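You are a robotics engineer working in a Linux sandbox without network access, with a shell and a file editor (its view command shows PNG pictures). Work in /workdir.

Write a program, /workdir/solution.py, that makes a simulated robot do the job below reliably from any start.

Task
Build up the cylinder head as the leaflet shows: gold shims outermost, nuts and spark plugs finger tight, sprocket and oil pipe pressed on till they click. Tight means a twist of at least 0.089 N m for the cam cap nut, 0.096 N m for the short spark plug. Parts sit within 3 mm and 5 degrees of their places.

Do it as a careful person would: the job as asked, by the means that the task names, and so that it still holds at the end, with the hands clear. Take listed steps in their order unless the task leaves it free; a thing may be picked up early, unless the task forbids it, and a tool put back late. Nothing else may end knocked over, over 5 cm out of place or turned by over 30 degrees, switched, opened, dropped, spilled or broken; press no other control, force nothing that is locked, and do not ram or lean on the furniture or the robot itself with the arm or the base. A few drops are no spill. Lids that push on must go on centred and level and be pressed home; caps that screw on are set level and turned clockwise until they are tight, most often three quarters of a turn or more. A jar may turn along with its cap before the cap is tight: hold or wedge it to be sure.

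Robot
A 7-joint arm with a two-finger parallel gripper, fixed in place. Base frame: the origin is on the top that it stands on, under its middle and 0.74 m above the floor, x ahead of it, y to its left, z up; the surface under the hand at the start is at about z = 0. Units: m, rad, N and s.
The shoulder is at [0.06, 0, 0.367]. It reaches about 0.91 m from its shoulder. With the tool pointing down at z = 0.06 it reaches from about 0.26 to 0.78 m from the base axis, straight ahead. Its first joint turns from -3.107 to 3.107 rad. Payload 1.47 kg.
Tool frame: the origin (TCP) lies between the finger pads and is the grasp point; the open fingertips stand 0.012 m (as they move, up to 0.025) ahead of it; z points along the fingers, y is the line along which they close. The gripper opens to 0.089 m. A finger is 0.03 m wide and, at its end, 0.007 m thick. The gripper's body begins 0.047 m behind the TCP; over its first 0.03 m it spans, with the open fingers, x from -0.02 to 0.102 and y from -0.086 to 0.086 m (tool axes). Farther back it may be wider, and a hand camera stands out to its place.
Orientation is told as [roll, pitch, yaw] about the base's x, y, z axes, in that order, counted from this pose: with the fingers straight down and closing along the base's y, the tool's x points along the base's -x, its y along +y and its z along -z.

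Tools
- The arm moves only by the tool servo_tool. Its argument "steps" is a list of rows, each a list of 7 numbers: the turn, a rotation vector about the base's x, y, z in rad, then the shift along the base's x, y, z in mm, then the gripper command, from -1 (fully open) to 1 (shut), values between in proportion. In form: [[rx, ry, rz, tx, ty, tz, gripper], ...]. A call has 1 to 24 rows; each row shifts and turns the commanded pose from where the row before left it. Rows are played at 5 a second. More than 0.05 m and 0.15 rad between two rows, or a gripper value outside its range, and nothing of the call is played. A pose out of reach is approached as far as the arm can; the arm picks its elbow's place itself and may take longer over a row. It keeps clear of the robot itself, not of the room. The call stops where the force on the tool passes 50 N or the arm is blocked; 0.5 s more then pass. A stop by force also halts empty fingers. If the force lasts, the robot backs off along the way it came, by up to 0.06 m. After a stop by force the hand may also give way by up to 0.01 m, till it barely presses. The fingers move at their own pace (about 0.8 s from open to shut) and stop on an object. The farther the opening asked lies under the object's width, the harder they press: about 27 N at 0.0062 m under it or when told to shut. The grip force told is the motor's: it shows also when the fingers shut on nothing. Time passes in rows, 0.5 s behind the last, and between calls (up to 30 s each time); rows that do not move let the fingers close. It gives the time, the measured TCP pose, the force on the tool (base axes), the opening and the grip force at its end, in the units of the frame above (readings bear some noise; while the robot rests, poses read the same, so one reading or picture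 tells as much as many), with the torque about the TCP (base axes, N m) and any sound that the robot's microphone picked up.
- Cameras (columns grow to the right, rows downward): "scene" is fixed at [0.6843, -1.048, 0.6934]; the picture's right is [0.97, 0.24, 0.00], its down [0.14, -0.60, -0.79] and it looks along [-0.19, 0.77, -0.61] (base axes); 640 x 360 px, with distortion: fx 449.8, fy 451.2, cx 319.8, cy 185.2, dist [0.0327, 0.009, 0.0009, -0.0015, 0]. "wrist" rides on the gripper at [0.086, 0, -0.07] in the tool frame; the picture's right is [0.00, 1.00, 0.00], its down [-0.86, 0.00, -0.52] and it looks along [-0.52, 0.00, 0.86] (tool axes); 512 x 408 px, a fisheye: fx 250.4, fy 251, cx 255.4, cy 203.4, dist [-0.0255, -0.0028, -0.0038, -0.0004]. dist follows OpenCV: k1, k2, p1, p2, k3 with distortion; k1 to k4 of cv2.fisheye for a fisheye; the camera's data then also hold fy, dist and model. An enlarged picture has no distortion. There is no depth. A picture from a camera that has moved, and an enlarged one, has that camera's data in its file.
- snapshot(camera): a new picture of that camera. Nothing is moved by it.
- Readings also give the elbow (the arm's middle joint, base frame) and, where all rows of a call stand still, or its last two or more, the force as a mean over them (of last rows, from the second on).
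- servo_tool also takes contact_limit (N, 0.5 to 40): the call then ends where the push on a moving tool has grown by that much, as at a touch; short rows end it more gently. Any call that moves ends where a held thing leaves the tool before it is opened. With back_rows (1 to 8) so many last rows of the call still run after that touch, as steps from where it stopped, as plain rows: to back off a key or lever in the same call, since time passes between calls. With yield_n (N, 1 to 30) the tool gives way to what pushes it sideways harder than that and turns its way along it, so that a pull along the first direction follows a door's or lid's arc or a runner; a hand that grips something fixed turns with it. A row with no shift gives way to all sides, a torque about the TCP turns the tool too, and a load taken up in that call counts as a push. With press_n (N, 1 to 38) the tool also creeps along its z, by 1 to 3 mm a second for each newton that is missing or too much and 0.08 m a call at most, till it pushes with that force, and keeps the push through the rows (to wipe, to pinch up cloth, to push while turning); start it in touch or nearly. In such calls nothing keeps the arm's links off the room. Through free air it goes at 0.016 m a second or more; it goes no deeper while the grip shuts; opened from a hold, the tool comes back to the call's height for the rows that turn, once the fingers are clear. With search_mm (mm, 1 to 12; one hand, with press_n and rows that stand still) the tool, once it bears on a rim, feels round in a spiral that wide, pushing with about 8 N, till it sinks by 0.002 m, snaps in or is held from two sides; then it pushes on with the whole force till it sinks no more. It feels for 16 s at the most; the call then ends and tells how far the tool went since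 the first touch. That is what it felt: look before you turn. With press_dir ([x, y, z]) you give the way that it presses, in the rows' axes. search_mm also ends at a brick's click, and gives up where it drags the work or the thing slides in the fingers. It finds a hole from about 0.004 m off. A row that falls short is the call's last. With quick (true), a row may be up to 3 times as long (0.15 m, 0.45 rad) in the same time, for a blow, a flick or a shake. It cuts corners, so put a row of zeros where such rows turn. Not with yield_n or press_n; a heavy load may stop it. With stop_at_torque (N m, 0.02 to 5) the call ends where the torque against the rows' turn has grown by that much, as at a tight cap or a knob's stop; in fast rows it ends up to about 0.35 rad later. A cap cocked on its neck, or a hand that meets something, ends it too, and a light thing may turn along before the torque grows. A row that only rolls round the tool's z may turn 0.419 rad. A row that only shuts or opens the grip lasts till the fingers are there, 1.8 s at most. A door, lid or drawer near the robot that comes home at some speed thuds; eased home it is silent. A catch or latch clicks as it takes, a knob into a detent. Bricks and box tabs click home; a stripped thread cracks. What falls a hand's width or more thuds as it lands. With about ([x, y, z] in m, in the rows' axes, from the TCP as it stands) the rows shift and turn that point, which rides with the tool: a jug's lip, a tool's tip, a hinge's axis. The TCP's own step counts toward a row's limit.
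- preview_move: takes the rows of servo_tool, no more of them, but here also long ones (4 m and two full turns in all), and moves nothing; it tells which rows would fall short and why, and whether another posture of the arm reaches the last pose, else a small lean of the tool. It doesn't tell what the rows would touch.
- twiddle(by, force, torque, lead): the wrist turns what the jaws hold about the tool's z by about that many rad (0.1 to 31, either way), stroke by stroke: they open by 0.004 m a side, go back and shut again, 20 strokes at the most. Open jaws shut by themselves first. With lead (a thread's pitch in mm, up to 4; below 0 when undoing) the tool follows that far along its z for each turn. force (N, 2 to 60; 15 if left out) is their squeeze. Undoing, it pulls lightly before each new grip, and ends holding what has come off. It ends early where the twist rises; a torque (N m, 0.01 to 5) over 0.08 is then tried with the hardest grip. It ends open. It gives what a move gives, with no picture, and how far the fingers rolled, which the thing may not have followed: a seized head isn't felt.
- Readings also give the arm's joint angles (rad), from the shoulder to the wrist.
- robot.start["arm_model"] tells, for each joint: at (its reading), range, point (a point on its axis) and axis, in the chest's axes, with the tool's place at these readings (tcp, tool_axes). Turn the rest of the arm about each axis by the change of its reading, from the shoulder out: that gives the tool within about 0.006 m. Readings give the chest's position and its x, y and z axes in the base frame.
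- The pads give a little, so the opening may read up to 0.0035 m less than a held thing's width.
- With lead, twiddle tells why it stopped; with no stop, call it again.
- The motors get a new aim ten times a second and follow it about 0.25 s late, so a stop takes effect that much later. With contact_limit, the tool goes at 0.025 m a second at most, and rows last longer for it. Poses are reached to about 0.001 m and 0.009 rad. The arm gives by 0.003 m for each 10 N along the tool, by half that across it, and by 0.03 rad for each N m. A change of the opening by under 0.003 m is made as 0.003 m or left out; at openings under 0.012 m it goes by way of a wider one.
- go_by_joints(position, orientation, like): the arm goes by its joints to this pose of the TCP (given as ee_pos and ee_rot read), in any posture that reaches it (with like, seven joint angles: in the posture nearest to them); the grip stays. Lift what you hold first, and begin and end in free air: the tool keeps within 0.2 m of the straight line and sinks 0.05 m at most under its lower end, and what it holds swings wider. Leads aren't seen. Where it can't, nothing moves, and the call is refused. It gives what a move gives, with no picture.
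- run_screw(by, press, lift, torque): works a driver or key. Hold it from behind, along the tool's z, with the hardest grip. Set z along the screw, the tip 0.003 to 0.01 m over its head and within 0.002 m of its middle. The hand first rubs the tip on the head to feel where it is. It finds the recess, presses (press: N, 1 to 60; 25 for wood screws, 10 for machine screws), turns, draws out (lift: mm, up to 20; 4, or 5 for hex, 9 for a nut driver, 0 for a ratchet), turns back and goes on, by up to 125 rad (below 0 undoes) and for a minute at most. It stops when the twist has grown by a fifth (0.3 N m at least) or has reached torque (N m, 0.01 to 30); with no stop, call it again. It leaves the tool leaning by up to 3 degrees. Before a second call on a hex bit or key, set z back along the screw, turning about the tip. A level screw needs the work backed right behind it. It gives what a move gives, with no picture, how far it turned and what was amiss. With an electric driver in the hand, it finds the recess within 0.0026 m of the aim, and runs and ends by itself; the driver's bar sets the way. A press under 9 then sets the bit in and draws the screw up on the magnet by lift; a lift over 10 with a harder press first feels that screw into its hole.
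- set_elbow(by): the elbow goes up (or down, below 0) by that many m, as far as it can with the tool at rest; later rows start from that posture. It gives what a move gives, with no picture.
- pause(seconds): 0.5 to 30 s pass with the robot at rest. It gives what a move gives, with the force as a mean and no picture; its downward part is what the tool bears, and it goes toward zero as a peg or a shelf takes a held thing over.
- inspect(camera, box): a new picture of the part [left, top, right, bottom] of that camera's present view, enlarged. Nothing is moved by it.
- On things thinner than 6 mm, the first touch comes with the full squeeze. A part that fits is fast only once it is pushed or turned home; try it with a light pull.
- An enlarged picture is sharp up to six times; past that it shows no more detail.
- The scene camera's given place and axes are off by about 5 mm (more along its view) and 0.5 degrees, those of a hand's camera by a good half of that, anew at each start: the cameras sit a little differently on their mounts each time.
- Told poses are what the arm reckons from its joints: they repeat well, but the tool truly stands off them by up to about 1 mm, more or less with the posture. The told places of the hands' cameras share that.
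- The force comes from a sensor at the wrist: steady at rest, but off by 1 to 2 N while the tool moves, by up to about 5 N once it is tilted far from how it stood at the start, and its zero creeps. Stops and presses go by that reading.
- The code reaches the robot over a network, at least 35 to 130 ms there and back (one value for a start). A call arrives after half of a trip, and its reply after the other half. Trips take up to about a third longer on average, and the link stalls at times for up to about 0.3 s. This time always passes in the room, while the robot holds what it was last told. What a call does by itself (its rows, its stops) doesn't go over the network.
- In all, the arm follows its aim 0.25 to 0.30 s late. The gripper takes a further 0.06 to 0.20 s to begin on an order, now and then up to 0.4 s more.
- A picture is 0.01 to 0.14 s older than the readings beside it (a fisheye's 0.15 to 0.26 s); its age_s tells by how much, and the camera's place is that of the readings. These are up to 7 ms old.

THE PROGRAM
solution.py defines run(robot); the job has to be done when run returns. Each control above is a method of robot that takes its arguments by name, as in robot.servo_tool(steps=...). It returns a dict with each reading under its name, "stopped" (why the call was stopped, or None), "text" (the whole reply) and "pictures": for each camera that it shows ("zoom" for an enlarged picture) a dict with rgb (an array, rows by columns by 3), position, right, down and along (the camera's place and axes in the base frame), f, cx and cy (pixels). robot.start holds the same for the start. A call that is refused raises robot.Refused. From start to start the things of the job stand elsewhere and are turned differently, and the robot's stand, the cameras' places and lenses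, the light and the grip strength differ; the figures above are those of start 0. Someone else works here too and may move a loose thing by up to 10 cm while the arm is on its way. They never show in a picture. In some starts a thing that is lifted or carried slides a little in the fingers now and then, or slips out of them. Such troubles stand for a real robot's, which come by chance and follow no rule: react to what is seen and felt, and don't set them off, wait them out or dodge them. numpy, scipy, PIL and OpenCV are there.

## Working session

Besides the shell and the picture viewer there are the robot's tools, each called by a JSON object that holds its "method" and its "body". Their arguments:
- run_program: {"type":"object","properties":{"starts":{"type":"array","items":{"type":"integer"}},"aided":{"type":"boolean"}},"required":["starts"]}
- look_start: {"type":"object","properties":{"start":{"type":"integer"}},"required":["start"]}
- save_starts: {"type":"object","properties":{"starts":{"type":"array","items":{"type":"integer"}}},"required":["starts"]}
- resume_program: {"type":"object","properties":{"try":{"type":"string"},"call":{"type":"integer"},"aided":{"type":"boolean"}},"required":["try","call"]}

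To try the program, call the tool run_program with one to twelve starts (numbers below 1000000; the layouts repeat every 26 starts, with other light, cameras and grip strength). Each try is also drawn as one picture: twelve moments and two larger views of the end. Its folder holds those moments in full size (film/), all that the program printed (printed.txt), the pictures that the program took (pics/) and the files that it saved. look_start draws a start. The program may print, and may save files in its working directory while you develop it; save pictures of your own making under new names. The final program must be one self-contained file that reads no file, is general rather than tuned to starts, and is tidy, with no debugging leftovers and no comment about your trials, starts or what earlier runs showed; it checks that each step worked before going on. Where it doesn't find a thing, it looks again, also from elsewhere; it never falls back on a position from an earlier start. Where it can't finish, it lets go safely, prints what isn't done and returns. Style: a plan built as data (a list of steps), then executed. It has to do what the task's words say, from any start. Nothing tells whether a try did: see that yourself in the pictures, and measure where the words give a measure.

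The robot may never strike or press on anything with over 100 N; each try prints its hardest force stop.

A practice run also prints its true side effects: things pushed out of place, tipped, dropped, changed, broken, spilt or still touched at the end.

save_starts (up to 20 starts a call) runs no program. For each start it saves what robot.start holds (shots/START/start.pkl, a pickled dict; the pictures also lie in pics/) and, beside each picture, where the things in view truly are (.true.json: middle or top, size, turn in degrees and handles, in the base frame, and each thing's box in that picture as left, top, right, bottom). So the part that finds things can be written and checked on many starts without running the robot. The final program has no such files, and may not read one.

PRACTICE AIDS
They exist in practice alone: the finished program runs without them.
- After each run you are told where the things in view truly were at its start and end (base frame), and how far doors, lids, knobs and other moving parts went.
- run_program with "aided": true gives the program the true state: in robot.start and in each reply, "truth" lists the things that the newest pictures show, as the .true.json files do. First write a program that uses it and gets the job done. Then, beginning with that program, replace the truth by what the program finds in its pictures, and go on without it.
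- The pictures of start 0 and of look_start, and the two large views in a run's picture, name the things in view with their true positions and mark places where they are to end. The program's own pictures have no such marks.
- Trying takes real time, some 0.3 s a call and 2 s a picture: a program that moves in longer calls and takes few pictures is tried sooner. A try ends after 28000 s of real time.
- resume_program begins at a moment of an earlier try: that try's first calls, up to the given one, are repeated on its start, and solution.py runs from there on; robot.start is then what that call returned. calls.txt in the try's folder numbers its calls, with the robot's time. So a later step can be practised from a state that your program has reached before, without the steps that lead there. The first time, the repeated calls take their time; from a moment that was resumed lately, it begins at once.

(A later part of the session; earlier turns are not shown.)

```bash
cd /workdir; cat src/30_vision* src/40_hand*
```

```text
# ---------------------------------------------------------------- pictures and fitting shapes to their edges

CHANCE = 0.4    # a match no better than this tells nothing


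class View:
    """One picture with its camera. A hand camera's known mounting error is taken out."""

    def __init__(self, picture, mounting=np.eye(4)):
        u, _, vt = np.linalg.svd(np.column_stack([picture[k] for k in ("right", "down", "along")]))
        self.told = pose(np.asarray(picture["position"]) * 1000, u @ vt)
        self.camera = self.told @ mounting
        self.fingers = []
        self.focal = np.array([picture["f"], picture.get("fy", picture["f"])])
        self.middle = np.array([picture["cx"], picture["cy"]])
        self.distortion = picture.get("dist")
        self.rgb = np.ascontiguousarray(picture["rgb"])
        self.size = np.array(self.rgb.shape[1::-1])
        tone = cv2.GaussianBlur(np.log(self.rgb.astype(np.float32) + 20), (0, 0), 0.8)
        self.slopes = [cv2.Sobel(tone, cv2.CV_32F, dx, 1 - dx, scale=1 / 8) for dx in (1, 0)]
        self.free = self.telling = np.ones(self.rgb.shape[:2], np.uint8)
        self.foreign = np.zeros(self.rgb.shape[:2], np.float32)
        self._maps = {}

    @property
    def eye(self):
        return self.camera[:3, 3]

    def project(self, points):
        local = (points - self.eye) @ self.camera[:3, :3]
        xy = local[..., :2] / np.maximum(local[..., 2:], 1.0)
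        if self.distortion is not None:
            r2 = (xy ** 2).sum(-1, keepdims=True).clip(0, 2)
            xy = xy * (1 + self.distortion[0] * r2 + self.distortion[1] * r2 ** 2)
        return xy * self.focal + self.middle

    def shows(self, pixels, border=2):
        return ((pixels >= border) & (pixels <= self.size - 1 - border)).all(-1)

    def scale_at(self, point):
        """Pixels per mm."""
        return self.focal[0] / max((point - self.eye) @ self.camera[:3, 2], 1.0)

    def ray(self, pixel):
        return self.camera[:3, :3] @ np.append((pixel - self.middle) / self.focal, 1)

    def sample(self, image, pixels):
        pixels = pixels.astype(np.float32)
        return cv2.remap(image, pixels[..., 0], pixels[..., 1], cv2.INTER_LINEAR)

    def contrast(self, pixels, normals):
        """The colour step across the given normals, less the step along them."""
        gx, gy = (self.sample(slope, pixels) for slope in self.slopes)
        nx, ny = normals[:, None, :1], normals[:, None, 1:]
        return np.linalg.norm(gx * nx + gy * ny, axis=-1) - 1.5 * np.linalg.norm(gx * ny - gy * nx, axis=-1)

    @cached_property
    def edges(self):
        """For each of 12 directions, how surely an edge runs through each pixel."""
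        gx, gy = self.slopes
        xx, xy, yy = ((a * b).sum(-1) for a, b in ((gx, gx), (gx, gy), (gy, gy)))
        maps = []
        for a in np.arange(12) * PI / 12:
            c, s = np.float32(np.cos(a)), np.float32(np.sin(a))
            across = np.sqrt(np.abs(c * c * xx + 2 * c * s * xy + s * s * yy))
            along = np.sqrt(np.abs(xx + yy - across ** 2))
            maps.append(edge_certainty(across - 1.5 * along - 0.5 * cv2.blur(across, (9, 9))))
        return (255 * np.array(maps)).astype(np.uint8)

    def mask(self, bodies, rim=0):
        """1 where the bodies show, and for `rim` pixels around them."""
        mask = np.zeros(self.rgb.shape[:2], np.uint8)
        for shape, T in bodies:
            for hull in shape.hulls:
                points = apply(T, hull.points)
                ahead = (points - self.eye) @ self.camera[:3, 2] - 20
                if ahead.min() < 0 < ahead.max():
                    i, j = np.nonzero(np.outer(ahead > 0, ahead < 0))
                    points = np.vstack([points[ahead > 0], points[i] + (points[j] - points[i]) * (ahead[i] / (ahead[i] - ahead[j]))[:, None]])
                if ahead.max() > 0:
                    cv2.fillConvexPoly(mask, cv2.convexHull(self.project(points).astype(np.int32)), 1)
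        return widened(mask, rim)

    def explain(self, bodies, head):
        """Sets the known bodies aside, and marks what has not the colour of the board or the mat (above 0)."""
        self._maps = {}
        scale = self.focal[0] / np.linalg.norm(self.eye * EZ / self.camera[2, 2])
        self.free = 1 - self.mask([*bodies, *self.fingers], round(1.5 * scale))
        rgb = cv2.GaussianBlur(self.rgb, (0, 0), max(1.0, 0.4 * scale)).astype(np.float32)
        tone = np.log(rgb + 8)
        hue, readable = tone[..., ::2] - tone[..., 1:2], (self.free > 0) & (rgb.max(-1) < 245)
        plate, board, table = (self.mask([(shape, head)]) for shape in (NAME_PLATE, BOARD, MAT))
        away, seam = np.full(board.shape, np.inf, np.float32), plate.copy()
        for area in (plate, board & (1 - plate), table & (1 - board)):
            seam |= widened(area, round(2 * scale)) & widened(1 - area, round(3 * scale))
            if (readable & (area > 0)).sum() > 200 * scale ** 2:
                off = np.linalg.norm(hue - np.median(hue[readable & (area > 0)], axis=0), axis=-1)
                away = np.where(widened(area, round(2 * scale)), np.minimum(away, off), away)
        self.foreign = np.clip((away - 0.11) / 0.1, np.float32(0.5) * widened(plate, round(2 * scale)) - 0.5, 0.5) * (readable & np.isfinite(away))
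        near_thing = widened(cv2.blur(self.foreign, (5, 5)), round(2 * scale)) > 0.2
        self.telling = self.free * ((widened(table, round(2 * scale)) > seam) | near_thing)

    def evidence_maps(self, step, border):
        """Evidence for (above 0) and against an edge of each direction, and a thing: shrunk by `step`, with a border."""
        if (step, border) not in self._maps:
            maps = [(widened(sure * self.telling, (step + 1) // 2) / np.float32(255) - CHANCE) * self.telling for sure in self.edges]
            maps = [cv2.GaussianBlur(np.float32(m[::step, ::step]), (3, 3), 0.6) for m in [*maps, self.foreign]]
            self._maps[step, border] = np.pad(maps, ((0, 0), (border, border + 1), (border, border + 1)))
        return self._maps[step, border]


def widened(image, pixels):
    return cv2.dilate(image, np.ones((2 * pixels + 1,) * 2))


def edge_certainty(contrast):
    return np.clip((contrast - 0.006) / 0.03, 0, 1)


def outline(shape, T, view, screens=()):
    """The shape's edge points that the view shows: their indices, pixels and normals in the picture."""
    index = shape.edges_seen_from(apply(inv(T), view.eye))
    points = apply(T, shape.points[index])
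    pixels = view.project(points)
    keep = view.shows(pixels)
    for screen, S in [*screens, *view.fingers]:
        keep[keep] = ~screen.hides(apply(inv(S), points[keep]), apply(inv(S), view.eye))
    index, points, pixels = index[keep], points[keep], pixels[keep]
    along = unit(view.project(points + 0.1 * shape.tangents[index] @ T[:3, :3].T) - pixels)
    return index, pixels, along[:, ::-1] * (1, -1)


def edge_profiles(view, pixels, normals, reach):
    offsets = np.arange(-int(2 * reach) - 6, int(2 * reach) + 7) / 2
    contrast = view.contrast(pixels[:, None] + offsets[None, :, None] * normals[:, None], normals)
    crisp = contrast[:, 6:-6] - 0.5 * np.minimum(contrast[:, :-12], contrast[:, 12:]).clip(0)
    return offsets[6:-6], contrast[:, 5:-5], crisp


def nearest_edges(view, pixels, normals, reach):
    """For each point, how far along its normal the likeliest edge lies, and how sure that edge is."""
    offsets, contrast, crisp = edge_profiles(view, pixels, normals, reach)
    before, here, after = contrast[:, :-2], contrast[:, 1:-1], contrast[:, 2:]
    sure = edge_certainty(crisp) * ((here >= before) & (here > after))
    liking = sure * np.abs(here) ** 0.3 * np.exp(-(offsets / reach) ** 2)
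    at = np.arange(len(pixels)), liking.argmax(1)
    bend = np.minimum(before[at] - 2 * here[at] + after[at], -1e-6)
    return offsets[at[1]] + 0.25 * np.clip((before[at] - after[at]) / bend, -1, 1), sure[at]


@dataclass
class Fit:
    pose: np.ndarray
    match: float = 0.0      # the share of the expected edges that are there
    evidence: float = 0.0   # from edges and colour, in mm of edge
    length: float = 0.0     # of the edges that should show, mm


def judge(shape, T, views, screens=(), tolerance=0.45):
    found = length = evidence = 0.0
    for view in views:
        index, pixels, normals = outline(shape, T, view, screens)
        if len(index):
            scale = view.scale_at(apply(T, shape.centre))
            slack = max(1.2, tolerance * scale)
            offset, sure = nearest_edges(view, pixels, normals, 1.5 * slack)
            sure = sure * np.exp(-(offset / slack) ** 4)
            found += sure @ shape.lengths[index]
            length += shape.lengths[index].sum()
            evidence += (sure - CHANCE) * view.sample(view.telling, pixels[None])[0] @ shape.lengths[index]
            if view.foreign.any():
                around = view.mask([(shape, T)], round(4 * scale)) > view.mask([(shape, T)], round(2 * scale))
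                spill = view.foreign[around].clip(0).sum() / (around.sum() + 1)
                evidence += (view.sample(view.foreign, view.project(apply(T, shape.core))[None]).mean() - 4 * spill) * shape.girth
    return Fit(T, found / max(length, 1e-6), evidence / (len(views) + 0.5), length)


def refine(shape, T, views, reaches=(3, 2, 1.2, 0.8), slack=(9, 9, 9, 0.3, 0.3, 0.3), axes=np.eye(3),
           screens=(), prior=None):
    """Pulls pose T onto the pictures' edges. `reaches` are the search widths in mm, round by round;
    `slack` is how far the pose may be off `prior` along and about `axes`."""
    prior = T if prior is None else prior
    stiffness = np.kron(np.eye(2), axes.T) / np.array(slack)[:, None]
    for reach in reaches:
        pairs = []
        for view in views:
            index, pixels, normals = outline(shape, T, view, screens)
            if len(index) > 5:
                scale = view.scale_at(apply(T, shape.centre))
                width = max(2.0, reach * scale)
                offset, sure = nearest_edges(view, pixels, normals, width)
                pairs.append((view, shape.points[index], pixels + offset[:, None] * normals, normals, sure, width))
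        for _ in range(4):
            centre = apply(T, shape.centre)
            rows, errors = [stiffness], [stiffness @ np.r_[apply(prior, shape.centre) - centre, rotvec_between(T, prior)]]
            for view, local, target, normals, sure, width in pairs:
                points = apply(T, local)
                pixels = view.project(points)
                error = ((target - pixels) * normals).sum(1)
                slope = np.column_stack([((view.project(points + e) - pixels) * normals).sum(1) for e in 0.01 * np.eye(3)]) * 100
                weight = np.sqrt(sure / (1 + (3 * error / width) ** 2)) / width
                rows.append(np.column_stack([slope, np.cross(points - centre, slope)]) * weight[:, None])
                errors.append(error * weight)
            step = np.linalg.lstsq(np.vstack(rows), np.concatenate(errors), rcond=None)[0]
            T = pose(step[:3]) @ turned_about(T, centre, step[3:])
    return judge(shape, T, views, screens, min(0.45, 0.6 * reaches[-1]))


def match_map(shape, T, views, moves, grain):
    """For each of the moves, the evidence (mm of edge) that the shape lies there."""
    centre = apply(T, shape.centre)
    score, seen = np.zeros(moves.shape[:2]), 0.5
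    for view in views:
        index = shape.edges_seen_from(apply(inv(T), view.eye))
        length, index = shape.lengths[index].sum(), index[::1 + len(index) // (20 + 2 * int(shape.radius))]
        points, step = apply(T, shape.points[index]), max(1, round(grain * view.scale_at(centre)))
        pixels, offsets = view.project(points), (view.project(centre + moves) - view.project(centre)) / step
        along = view.project(points + 0.1 * shape.tangents[index] @ T[:3, :3].T) - pixels
        bins = np.round(np.arctan2(along[:, 1], along[:, 0]) / PI * 12 + 6).astype(int) % 12
        n = 8 * int(np.abs(offsets).max() / 8 + 1)
        maps = view.evidence_maps(step, 2 * n)
        for pixels, layers, weight in ((pixels, bins, length), (view.project(apply(T, shape.core)), -1, shape.girth)):
            rows = np.column_stack([np.round(pixels / step) + n, np.zeros(len(pixels)) + layers]).astype(int)
            total = np.zeros((2 * n + 1, 2 * n + 1), np.float32)
            for x, y, k in rows[((rows[:, :2] >= 0) & (rows[:, :2] < np.array(maps.shape[:0:-1]) - 2 * n)).all(1)].tolist():
                total += maps[k, y:y + 2 * n + 1, x:x + 2 * n + 1]
            score += view.sample(total, offsets + n) * weight / len(rows)
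        seen += view.shows(view.project(centre + moves))
    return score / seen


def slide(shape, T, views, reach, grain=1.0):
    """The best place for the shape when it slides level by up to `reach` mm: its evidence and the pose."""
    moves = grid((-reach, reach + 0.1), (-reach, reach + 0.1), 0, grain)
    score = match_map(shape, T, views, moves, grain)
    return score.max(), pose(moves.reshape(-1, 3)[score.argmax()]) @ T

# ---------------------------------------------------------------- the arm and its hand

FULL_OPENING = 88.8
TOOL_AT_ZERO = pose(rotation=np.diag([-1.0, 1, -1]))
CAMERA = pose((86.3, 0, -69.4), np.column_stack([(0, 1, 0), (-0.8553, 0, -0.5182), (-0.5182, 0, 0.8553)]))
BEST_SIGHT = 0.25      # the angle to the tool's z at which the camera's view is freest of the fingers
NEAREST_WRIST = 205.0  # to the first joint's axis
FULL_STRETCH = 0.995


class Setback(Exception):
    """A try did not work, and another may."""


class DeadEnd(Exception):
    """No further try is of use."""


def downward(heading, tilt=0.0):
    """Fingers down, the camera's side toward `heading` and lifted by `tilt`."""
    return rot_z(heading) @ rot_y(-tilt) @ rot_x(PI)


def finger_reach(opening):
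    return float(np.interp(opening, (35, 50, 70, FULL_OPENING), (25, 23.2, 19, 12.6)))


def grip_command(opening):
    return float(np.clip(1 - 2 * opening / FULL_OPENING, -1, 1))


def hand_boxes(narrow, wide):
    """Boxes (low corner, high corner) around the hand while its opening lies between the two."""
    tip, back, a, b = finger_reach(narrow), finger_reach(wide) - 43, narrow / 2, wide / 2
    fingers = [((-15, a, back), (15, b + 7, tip)), ((-11, a, back), (11, b + 12.5, tip - 6)),
               ((-14, a, -50), (14, b + 22, tip - 41)), ((-14, a, -90), (14, min(b + 45, 78), tip - 50))]
    mirrored = [((lo[0], -hi[1], lo[2]), (hi[0], -lo[1], hi[2])) for lo, hi in fingers]
    body = [((-22, -54, -62), (22, 54, -47)), ((-30, -54, -85), (30, 54, -60)), ((-38, -54, -150), (38, 54, -80)),
            ((66, -22, -108), (106, 22, -52)), ((30, -10, -125), (80, 10, -78)), ((-62, -25, -125), (-30, 25, -70)),
            ((-45, -45, -295), (45, 45, -150))]
    return np.array(fingers + mirrored + body, float)


@lru_cache
def fingers_shape(opening):
    boxes = hand_boxes(opening, opening)[[0, 1, 2, 4, 5, 6]] + [[-0.7], [0.7]]
    return Shape([box(*b.T) for b in boxes], spacing=50)


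class Kinematics:
    def __init__(self, start):
        model = start["arm_model"]
        chest = pose(np.array(start["chest position"]) * 1000, np.array(start["chest axes"]).T)
        self.zero, self.limits = np.array(model["at"]), np.array(model["range"])
        self.points = apply(chest, np.array(model["point"]) * 1000)
        self.axes = unit(np.array(model["axis"]) @ chest[:3, :3].T)
        self.tool = chest @ pose(np.array(model["tcp"]) * 1000, np.array(model["tool_axes"]).T)
        self.shoulder = self.points[1]
        upper, fore = np.linalg.norm(self.points[[3, 4]] - self.points[[1, 3]], axis=1)
        self.span = upper + fore

    def forward(self, joints):
        T, points, axes = np.eye(4), [], []
        for point, axis, angle in zip(self.points, self.axes, joints - self.zero):
            points.append(apply(T, point))
            axes.append(T[:3, :3] @ axis)
            step = turn(axis * angle)
            step[:3, 3] = point - step[:3, :3] @ point
            T = T @ step
        return T @ self.tool, np.array(points), np.array(axes)

    def outward(self, point):
        return heading_of(point - self.shoulder)

    def wrist_offset(self, T):
        return (apply(T, (0, 0, -200)) - self.shoulder)[:2]

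    def kept_out(self, T, nearest):
        offset = self.wrist_offset(T)
        return shift(*(unit(offset) * max(0, nearest - np.linalg.norm(offset)))) @ T

    def roll_between(self, A, B, last_joint):
        """The turn about the tool's z from A to B, the way round that the last joint, at its present angle, allows."""
        roll = shortest_roll(A, B)
        a, b = (self.nearest_joints(T)[0] for T in (A, B))
        wanted = b[6] - last_joint - wrap(a[6] - last_joint) - wrap(b[0] - a[0])
        return wanted + wrap(roll - wanted)

    def stretch(self, T):
        """Roughly how far the wrist is from the shoulder, as a share of the arm's length."""
        z = T[..., :3, 2]
        flange = T[..., :3, 3] - 247 * z - self.shoulder
        across = flange - (flange * z).sum(-1, keepdims=True) * z
        return np.linalg.norm(flange - 76 * unit(across), axis=-1) / self.span

    def nearest_joints(self, T):
        """Joint angles with the elbow up, and by how much they miss the pose."""
        q = np.array([heading_of(self.wrist_offset(T)), 0.3, 0, 1.7, 0, 1.0, 0])
        q[6] = shortest_roll(self.forward(q)[0], T)
        for _ in range(40):
            tool, points, axes = self.forward(q)
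            error = np.r_[T[:3, 3] - tool[:3, 3], 300 * rotvec_between(tool, T), -10 * q[2], -3 * q[4]]
            J = np.vstack([np.cross(axes, tool[:3, 3] - points).T, 300 * axes.T, 10 * np.eye(7)[2], 3 * np.eye(7)[4]])
            step = np.linalg.solve(J.T @ J + 60 * np.eye(7), J.T @ error)
            q += step * min(1, 0.5 / max(np.abs(step).max(), 1e-9))
            if np.abs(step).max() < 3e-3:
                break
        q[6] = wrap(q[6])
        return q, np.linalg.norm(error[:6])

    def solve(self, T):
        """Joint angles with room to spare in every joint, or None."""
        if self.stretch(T) > FULL_STRETCH or np.linalg.norm(self.wrist_offset(T)) < NEAREST_WRIST:
            return None
        q, miss = self.nearest_joints(T)
        room = np.minimum(q - self.limits[:, 0], self.limits[:, 1] - q)
        return q if miss < 2 and (room > (0.1, 0.1, 0.1, 0.06, 0.1, 0.1, 0.06)).all() else None


class Hand:
    """Moves the tool and keeps the newest readings. `aim` is the pose last commanded."""

    def __init__(self, robot):
        self.robot = robot
        self.arm = Kinematics(robot.start)
        self.lens = robot.start["pictures"]["wrist"]
        self.mounting = np.eye(4)
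        self.command = -1.0
        self.clicks = 0
        self.read(robot.start)
        self.aim = self.tool

    def read(self, reply):
        self.tool = pose(np.array(reply["ee_pos"]) * 1000, Rotation.from_euler("xyz", reply["ee_rot"]).as_matrix()) @ TOOL_AT_ZERO
        self.joints = np.array(reply["joint angles"])
        self.opening = reply["opening"] * 1000
        self.force = np.array(reply["contact_force"])
        self.text = reply["text"]
        self.clicks += bool(re.search("heard:.*(snap|click)", self.text))
        self.stopped = bool(reply["stopped"]) or "out of reach" in self.text

    def follow(self, path, rests=0, **options):
        """Plays one row for each pose. Tells whether the last one was reached without a stop."""
        path = [T for A, B in zip([self.aim] + path, path) for T in between(A, B, 49.5, stride=0.149)]
        path += (path[-1:] or [self.aim]) * rests
        for start in range(0, len(path), 24):
            rows = []
            for T in path[start:start + 24]:
                rows.append([*map(float, rotvec_between(self.aim, T)), *map(float, T[:3, 3] - self.aim[:3, 3]), self.command])
                self.aim = T
            self.read(self.robot.servo_tool(steps=rows, **options))
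            if self.stopped:
                self.aim = self.tool
                return False
        return True

    def line(self, goal, pace=45.0, rests=0, **options):
        return self.follow(between(self.aim, goal, pace), rests, **options)

    def settle(self, goal):
        """In free air: makes up for what the commanded pose has drifted from the measured one."""
        if distance(self.tool, self.aim) > 1.5 or np.linalg.norm(rotvec_between(self.tool, self.aim)) > 0.012:
            self.aim = self.tool
            self.line(goal, rests=1)

    def by_joints(self, goal, joints):
        angles = Rotation.from_matrix((goal @ inv(TOOL_AT_ZERO))[:3, :3]).as_euler("xyz")
        self.read(self.robot.go_by_joints(position=(goal[:3, 3] / 1000).tolist(), orientation=angles.tolist(), like=joints.tolist()))
        self.aim = self.tool

    def advance(self, goal, pace, force):
        """Goes to the goal unless something holds the tool up; a mere brush doesn't end the move."""
        for _ in range(4):
            before = self.tool
            if self.line(goal, pace, contact_limit=force) or distance(self.tool, before) < 1 or distance(self.tool, goal) < 1:
                break

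    def ease(self, free_force):
        """Gives way until the force is as it was in free air."""
        for _ in range(3):
            push = self.force - free_force
            if np.linalg.norm(push) > 3:
                self.line(pose(push / 3.3) @ self.aim, 5, rests=1)

    def set_opening(self, opening):
        self.command = grip_command(opening)
        self.follow([], rests=1)

    def twiddle(self, angle, torque, lead):
        """Tells how far the fingers rolled, and whether the twist ended it. The jaws are left open."""
        self.read(self.robot.twiddle(by=angle, force=15, torque=torque, lead=lead))
        self.aim, self.command = self.tool, grip_command(self.opening)
        rolled = re.search(r"fingers rolled: (-?[\d.]+)", self.text)
        return float(rolled[1]) if rolled else 0.0, "rose to the torque" in self.text

    def picture(self, point, radius):
        """An enlarged picture of the ball of that radius around the point."""
        local = apply(inv(self.tool @ CAMERA @ self.mounting), point)
        angle = np.arctan2(np.linalg.norm(local[:2]), local[2])
        bent = angle * (1 + sum(k * angle ** (2 * i + 2) for i, k in enumerate(self.lens["dist"])))
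        middle = unit(local[:2]) * bent * self.lens["f"] + (self.lens["cx"], self.lens["cy"])
        half = max(36.0, self.lens["f"] * np.arctan(radius / np.linalg.norm(local)))
        size = np.array(self.lens["rgb"].shape[1::-1])
        middle = np.clip(middle, 20, size - 20)
        corners = np.clip([middle - half, middle + half], 0, size).round().ravel()
        reply = self.robot.inspect(camera="wrist", box=[int(c) for c in corners])
        view = View(reply["pictures"]["zoom"], self.mounting)
        view.tool = view.told @ inv(CAMERA)
        view.fingers = [(fingers_shape(round(self.opening)), view.tool)]
        return view


def shortest_roll(A, B):
    swung = turn(align(A[:3, 2], B[:3, 2])) @ A
    return heading_of(swung[:3, :3].T @ B[:3, 0])


def between(A, B, pace=45.0, roll=None, parts=1, stride=0.14):
    """Poses from A to B, `parts` to a row: the tool's z swings straight over while the tool rolls about it."""
    swing, way = align(A[:3, 2], B[:3, 2]), B[:3, 3] - A[:3, 3]
    roll = shortest_roll(A, B) if roll is None else roll
    n = parts * (int(max(np.linalg.norm(way) / pace, np.hypot(roll, np.linalg.norm(swing)) / stride)) + 1)
    return [pose(A[:3, 3] + way * s, (turn(swing * s) @ A @ rot_z(roll * s))[:3, :3]) for s in np.arange(1, n + 1) / n]
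```

```bash
cd /workdir; cat src/45_find* src/47_parts* src/50_bench*
```

```text
# ---------------------------------------------------------------- finding things

def top_view(view, points):
    pixels = view.project(points)
    return view.sample(view.rgb, pixels), view.shows(pixels)


def mat_green(view):
    """By how much the mat's green exceeds its red, in this camera's colours."""
    return np.percentile(np.diff(np.log(cv2.blur(view.rgb, (5, 5))[..., :2] + 6.0)), 92)


def board_guesses(view):
    """Likely head frames, the best first: the board has green mat along all four sides and blue shims at one end."""
    cell = 6.0
    area = grid((-1250, 1250), (-1250, 1250), BOARD_TOP, cell)
    rgb, seen = top_view(view, area)
    r, g, b = np.moveaxis(np.log(rgb.astype(np.float32) + 6), -1, 0)
    greenest = mat_green(view)
    mat = seen * np.clip((g - r - greenest + 0.12) / 0.08, 0, 1).astype(np.float32)
    wood = seen * np.clip((r - g + greenest - 0.14) / 0.08, 0, 1).astype(np.float32)
    blue = seen * np.clip((b - r - 0.3) / 0.3, 0, 1).astype(np.float32)
    middle = (np.array(mat.shape) - 1) / 2
    (x0, x1), (y0, y1) = BOARD_X, BOARD_Y
    sides = [((x, x + 330), (y + s * 8, y + s * 36), (x, x + 330), (y - s * 8, y - s * 36)) for x in (x0, 10) for y, s in ((y0, -1), (y1, 1))]
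    sides += [((x + s * 8, x + s * 36), BOARD_Y, (x - s * 8, x - s * 36), BOARD_Y) for x, s in ((x0, -1), (x1, 1))]
    guesses = []
    for degrees in range(0, 360, 2):
        warp = cv2.getRotationMatrix2D(tuple(middle), degrees, 1)
        mats, woods, blues = (cv2.warpAffine(layer, warp, layer.shape) for layer in (mat, wood, blue))

        def mean(layer, x, y):
            size = tuple(max(1, round(abs(span[1] - span[0]) / cell)) for span in (x, y))
            return np.roll(cv2.blur(layer, size), (-round(np.mean(y) / cell), -round(np.mean(x) / cell)), (0, 1))

        score = sum(mean(mats, xo, yo) * (mean(woods, xi, yi) - mean(mats, xi, yi)) for xo, yo, xi, yi in sides)
        score += np.minimum(12 * mean(blues, (POSTS[1] - 20, POSTS[3] + 20), (-46, -6)), 1) - mean(woods, (-90, 90), (-75, 35))
        row, column = np.unravel_index(score.argmax(), score.shape)
        place = area[0, 0, :2] + cell * np.array([column, row])
        guesses.append((score.max(), rot_z(np.radians(degrees)) @ shift(*place)))
    scores = np.array([score for score, _ in guesses])
    peaks = [k for k in np.argsort(-scores) if scores[k] >= np.roll(scores, 8 - k)[:17].max()]
    return [guesses[k][1] for k in peaks[:3]]


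def find_head(view, guess):
    """The head frame near the guess, from one picture."""
    fits = [slide(HEAD, guess @ rot_z(a), [view], 45, grain=1.5) for a in np.radians(np.arange(-6, 6.1, 1.5))]
    return refine(HEAD, max(fits, key=lambda fit: fit[0])[1], [view], (4, 3, 2, 1.2), slack=(9, 9, 2, 0.005, 0.005, 0.1))


def calibrate(views, head):
    """The camera's mounting error and the head frame that together fit all the views best."""
    def poses(x):
        return pose(x[:3]) @ turn(x[3:6]), head @ pose(x[6:9]) @ rot_z(x[9])

    def errors(x):
        mounting, T = poses(x)
        found = [x / (2.5, 2.5, 2.5, 0.006, 0.006, 0.006, 20, 20, 0.5, 0.1)]
        for view, points, target, normals, weight in pairs:
            view.camera = view.told @ mounting
            found.append(((view.project(apply(T, points)) - target) * normals).sum(1) * weight)
        return np.concatenate(found)

    head = levelled(head)
    pairs = []
    for view in views:
        fit = find_head(view, head) if view.shows(view.project(apply(head, HEAD.centre)), 60) else Fit(head)
        if fit.match > 0.5:
            index, pixels, normals = outline(HEAD, fit.pose, view)
            offset, sure = nearest_edges(view, pixels, normals, 2.5)
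            weight = np.sqrt(sure / sure.sum()) * 10 / view.scale_at(head[:3, 3])
            pairs.append((view, HEAD.points[index], pixels + offset[:, None] * normals, normals, weight))
    mounting, head = poses(least_squares(errors, np.zeros(10), x_scale=[1] * 3 + [0.01] * 3 + [1] * 3 + [0.01]).x)
    for view in views:
        view.camera = view.told @ mounting
    return mounting, shift(z=-head[2, 3]) @ head


def find_leaflet(views, head):
    """The leaflet's pose: behind the board, pale on the inside of its outline and with green mat on the outside."""
    along, up = np.linspace(-200, 200, 21), np.linspace(10, 200, 11)
    rim = [np.vstack([np.column_stack([along, 0 * along + d, 0 * along])] + [np.column_stack([0 * up + s * (210 - d), up, 0 * up]) for s in (-1, 1)])
           for d in (4, 12, 30, -5, -12)]
    rim, inside = apply(LEAFLET_LEAN, np.array(rim)), np.array([1, 1, 1, -1.5, -1.5])[:, None]
    layers = []
    for view in views:
        r, g, b = np.moveaxis(np.log(view.rgb.astype(np.float32) + 6), -1, 0)
        mat = np.clip((g - r - mat_green(view) + 0.11) / 0.06, 0, 1)
        pale = np.clip((b - np.median(b[mat > 0.9]) - 0.2) / 0.2, 0, 1) * (r - b < np.median((r - b)[mat > 0.9]) + 0.4)
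        layers.append((view, (pale * (1 - mat) - mat).astype(np.float32)))

    def best_of(us, vs, headings):
        best = (-np.inf, None)
        places = box(us, vs, (0, BOARD_TOP))
        for heading in headings:
            points = apply(head, places[:, None, None] + apply(rot_z(heading), rim))
            total = 0
            for view, layer in layers:
                pixels = view.project(points).reshape(len(places), -1, 2)
                value = (view.sample(layer, pixels) * view.shows(pixels)).reshape(points.shape[:3]) * inside
                total = total + np.minimum(value[:, :3].sum(1), value[:, 3:].sum(1)).clip(-1).sum(1)
            if total.max() > best[0]:
                best = total.max(), (*places[total.argmax()], heading)
        return best[1]

    u, v, z, heading = best_of(np.arange(-400, 400, 12), np.arange(150, 400, 8), np.radians(np.arange(-30, 31, 3)))
    u, v, z, heading = best_of(u + np.arange(-15, 16, 3), v + np.arange(-10, 11, 2), heading + np.radians(np.arange(-3, 3.1, 0.5)))
    return refine(LEAFLET, head @ shift(u, v, z) @ rot_z(heading), views, (25, 16, 10, 6), (20, 20, 9, 0.03, 0.03, 0.05)).pose

def ground(points):
    """The height of the table or the board under points of the head frame."""
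    return BOARD_TOP * ((np.abs(points[..., 0]) < BOARD_X[1]) & (points[..., 1] > BOARD_Y[0]) & (points[..., 1] < BOARD_Y[1]))


def resting(shape, attitude):
    """The pose in that attitude with the weight over the origin and the lowest point on z = 0."""
    return shift(*-apply(attitude, shape.balance)[:2], -apply(attitude, shape.corners)[:, 2].min()) @ attitude


def showing(views, point, border=0):
    return [view for view in views if view.shows(view.project(point), border)]


def tinted(kind, views, points):
    """How much of the kind's colour shows around the points, from 0 to 1, in the view that shows most."""
    shares = [np.zeros(points.shape[:2])]
    for view in views if kind.tint else ():
        colour = np.clip((np.log(view.rgb + np.float32(12)) @ np.float32(kind.tint) - 0.85) / 0.3, 0, 1)
        blur = 4 * view.scale_at(points.mean((0, 1)))
        shares.append(view.sample(cv2.GaussianBlur(colour * view.free, (0, 0), blur), view.project(points)))
    return np.max(shares, axis=0)


def sweep(kind, views, head, x, y):
    """Places in the ranges (head frame) where a part of that kind may lie, the likeliest first."""
    grain, tile, found = 2.0, 100, []
    poses = [resting(kind.shape, rot_z(a) @ attitude) for attitude, angles in kind.rests for a in angles]
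    for u, v in itertools.product(np.arange(*x, tile), np.arange(*y, tile)):
        places = grid((u - 4, u + tile + 4), (v - 4, v + tile + 4), 0, grain)
        places[..., 2] = ground(places)
        middle = np.array([u + tile / 2, v + tile / 2, 8])
        near = showing(views, apply(head, middle), -60)
        moves = (places - middle) @ head[:3, :3].T
        score = np.max([match_map(kind.shape, head @ pose(middle) @ T, near, moves, grain) for T in poses], axis=0)
        score += 100 * tinted(kind, near, apply(head, places + (0, 0, 6)))
        peaks = (score >= cv2.dilate(score, np.ones((9, 9)))) & (score > 15)
        found += zip(score[peaks], apply(head, places[peaks]))
    places = np.array([place for _, place in sorted(found, key=lambda f: -f[0])])
    return [p for k, p in enumerate(places) if (np.linalg.norm(places[:k, :2] - p[:2], axis=1) > 0.5 * kind.shape.radius + 4).all()]


def identify(kind, place, views, head, screens, reach=8):
    """How a part of that kind lies near the place."""
    shape, local = kind.shape, apply(inv(head), place)
    views = showing(views, place, -10)
    guesses = []
    for height in np.unique(ground(local + box((-1, 1), (-1, 1), (0,)) * shape.radius)):
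        for (attitude, angles), slope in itertools.product(kind.rests, (0, *kind.props)):
            poses = [shift(*place[:2], height) @ resting(shape, rot_z(a) @ rot_y(slope) @ attitude) for a in angles]
            guesses.append((*max((slide(shape, T, views, reach, 1.5) for T in poses), key=lambda g: g[0]), slope))
    guesses.sort(key=lambda g: -g[0] * (0.9 if g[2] else 1))
    fits = []
    for _, T, slope in guesses[:4]:
        fit = refine(shape, T, views, slack=(9, 9, 3, 0.1, 0.1, 0.3) if slope else (9, 9, 0.15, 0.003, 0.003, 0.3), screens=screens)
        fit.match -= 0.03 * bool(slope)
        fits.append(fit)
    return max(fits, key=lambda fit: fit.evidence)


def overlap(shape, T, bodies):
    """The share of the shape that lies inside the bodies."""
    points = apply(T, shape.core)
    return np.any([other.distance(apply(inv(S), points)) < 0 for other, S in bodies], axis=0).mean()


def find_parts(wanted, views, head, bodies, x, y, convinces):
    """Looks for so many parts of each kind in the ranges (head frame) and gives the likeliest: (kind, fit)."""
    for view in views:
        view.explain(bodies, head)
    fits = [(kind, identify(kind, place, views, head, bodies))
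            for kind, count in wanted.items() for place in sweep(kind, views, head, x, y)[:count + 4]]
    found = []
    for kind, fit in sorted(fits, key=lambda f: -f[1].evidence / np.sqrt(f[0].shape.girth)):
        others = bodies + [(BOARD, head)] + [(k.shape, f.pose) for k, f in found]
        missing = wanted[kind] > sum(k is kind for k, _ in found)
        if missing and convinces(kind, fit) and overlap(kind.shape, fit.pose, others) < 0.25:
            found.append((kind, fit))
    return found


def right_way_round(kind, T, views, screens):
    """By how much the pictures speak for the pose rather than for its twin, in mm of edge."""
    return sum(sign * refine(kind.shape, guess, [view], (1.2, 0.8, 0.4), (1, 1, 1, 0.02, 0.02, 0.02), screens=screens).evidence
               for view in views for sign, guess in ((1, T), (-1, T @ kind.twin)))


def tint_of(kind, T, views):
    return tinted(kind, views, apply(T, kind.shape.centre)[None, None]).item()


# ---------------------------------------------------------------- the bench: what stands where, and free ways

HAND_MARGINS = np.array([0, 0.3, 1, 2] * 2 + [2, 2, 2, 4, 2, 4, 6])
UNIT_CUBE = box((0, 1), (0, 1), (0, 1)) > 0
ARM_BASE = Shape([rod(100, 330, 68, 12) + (60, 0, 0), box((-140, 142), (-135, 220), (0, 102))], spacing=10)


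@dataclass(eq=False)
class Part:
    kind: Kind
    pose: np.ndarray
    fitted: bool = False    # on the head
    looks: int = 0          # how often it was examined where it now lies
    troubles: int = 0       # tries with it that came to nothing, and times set down

    @property
    def centre(self):
        return apply(self.pose, self.kind.shape.centre)


def corners_of(boxes):
    return np.where(UNIT_CUBE, boxes[:, 1:], boxes[:, :1]).reshape(-1, 3)


def touches(boxes, points, margins):
    points = points[(np.abs(points - (boxes.max((0, 1)) + boxes.min((0, 1))) / 2) < np.ptp(boxes, axis=(0, 1)) / 2 + 20).all(1)]
    x, y, z = points.T.copy()
    for (lo, hi), m in zip(boxes, margins):
        if ((z < hi[2] + m) & (z > lo[2] - m) & (x < hi[0] + m) & (x > lo[0] - m) & (y < hi[1] + m) & (y > lo[1] - m)).any():
            return True
    return False


class Bench:
    """The kit as last seen, and the hand's ways through it."""

    def __init__(self, hand):
        self.hand, self.arm = hand, hand.arm
        self.head = np.eye(4)
        self.leaflet = None
        self.parts = []
        self.held, self.in_hand = None, None

    def move_head(self, head):
        for part in self.parts:
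            if ground(apply(inv(self.head), part.centre)):
                part.pose = head @ inv(self.head) @ part.pose
        self.head = head

    def bodies(self, without=()):
        found = [(HEAD, self.head), (FIXTURES, self.head), (ARM_BASE, np.eye(4))] + [(LEAFLET, self.leaflet)] * (self.leaflet is not None)
        return found + [(part.kind.shape, part.pose) for part in self.parts if part is not self.held and part not in without]

    def obstacles(self, without=()):
        return np.vstack([apply(T, shape.skin) for shape, T in self.bodies(without) + [(PEGS, self.head)]]
                         + [apply(self.head, BOARD.points[BOARD.points[:, 2] > 14])])

    def height_over_ground(self, points):
        return np.minimum(BOARD.distance(apply(inv(self.head), points)), points[:, 2])

    def is_clear(self, tool, boxes, cloud, margin, headroom):
        """Whether the boxes that ride on the tool keep a margin from the cloud, and headroom over board and table."""
        margins = np.append(HAND_MARGINS, 0)[:len(boxes)]
        if (self.height_over_ground(apply(tool, corners_of(boxes))) < np.repeat(margins + headroom, 8).clip(0)).any():
            return False
        return not touches(boxes, apply(inv(tool), cloud), (margins + margin).clip(0))

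    def posture(self, tool, cloud):
        """Joint angles for the pose with the forearm and wrist clear of the room, or None."""
        joints = self.arm.solve(tool)
        if joints is not None:
            points = self.arm.forward(joints)[1]
            links = np.vstack([np.linspace(points[3], points[4], 5)[2:], points[6]])
            high = cloud[(cloud[:, 2] > links[:, 2].min() - 70) & (np.hypot(cloud[:, 0] - 60, cloud[:, 1]) > 80)]
            if links[:, 2].min() > 80 and (np.linalg.norm(high[:, None] - links, axis=-1) > 70).all():
                return joints
        return None

    def hand_volume(self, opening=None):
        boxes = hand_boxes(*sorted((self.hand.opening, opening or self.hand.opening)))
        if self.held:
            corners = apply(self.in_hand, self.held.kind.shape.corners)
            boxes = np.vstack([boxes, [(corners.min(0), corners.max(0))]])
        return boxes

    def way(self, goal, opening):
        """The way up, and the way on to the goal, across as low as is safe: a pose for each row."""
        start, cloud, boxes = self.hand.aim, self.obstacles(), self.hand_volume(opening)
        roll = self.arm.roll_between(start, goal, self.hand.joints[6])
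        nearest = min(NEAREST_WRIST, *(np.linalg.norm(self.arm.wrist_offset(T)) for T in (start, goal)))
        for floor in np.arange(min(start[2, 3], goal[2, 3]), 450, 20):
            up, over = (shift(z=max(0, floor - T[2, 3])) @ T for T in (start, goal))
            across = [self.arm.kept_out(T, nearest) for T in between(up, over, 45, roll, parts=2)]
            if all(self.is_clear(T, boxes, cloud, 8, 34) for T in [up] + across[::-1]):
                rise = between(start, up) + [up] if floor > start[2, 3] else []
                return rise, across[1::2] + ([over] + between(over, goal) if floor > goal[2, 3] else [])
        raise Setback("no free way")

    def travel(self, goal, opening=None):
        """Goes to the pose. The fingers take the opening where they have room for it."""
        hand = self.hand
        rise, onward = self.way(goal, opening)
        if opening and abs(opening - hand.opening) > 0.7 and hand.follow(rise):
            if abs(opening - hand.opening) < 3.5:   # the fingers make no small changes
                hand.set_opening(opening + 7)
            hand.set_opening(opening)
            rise = []
        if not hand.follow(rise + onward, rests=1):
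            raise Setback("stopped on the way")
        hand.settle(goal)

    def viewpoint(self, point, away, side=0.0, slant=0.0):
        """A tool pose whose camera sees the point. `side` turns the camera's side away from outward,
        `slant` turns its sight from straight down toward that side; both give way where the arm needs it."""
        cloud, boxes = self.obstacles(), self.hand_volume()
        choices = itertools.product((0, 0.5, -0.5, 1, -1), (0, 0.3, -0.3, 0.6, -0.6), (1, 1.3))
        for turned, leant, farther in sorted(choices, key=lambda c: abs(c[0]) + 1.2 * abs(c[1]) + 2 * c[2]):
            T = downward(self.arm.outward(point) + side + turned, BEST_SIGHT + slant + leant)
            T = pose(point - apply(T @ pose(CAMERA[:3, 3]) @ rot_y(-BEST_SIGHT), (0, 0, away * farther))) @ T
            if self.is_clear(T, boxes, cloud, 25, 40) and self.posture(T, cloud) is not None:
                return T
        raise Setback("no place to look from")

    def look(self, point, radius, away, side=0.0, slant=0.0):
        self.travel(self.viewpoint(point, away, side, slant))
        return self.hand.picture(point, radius)
```

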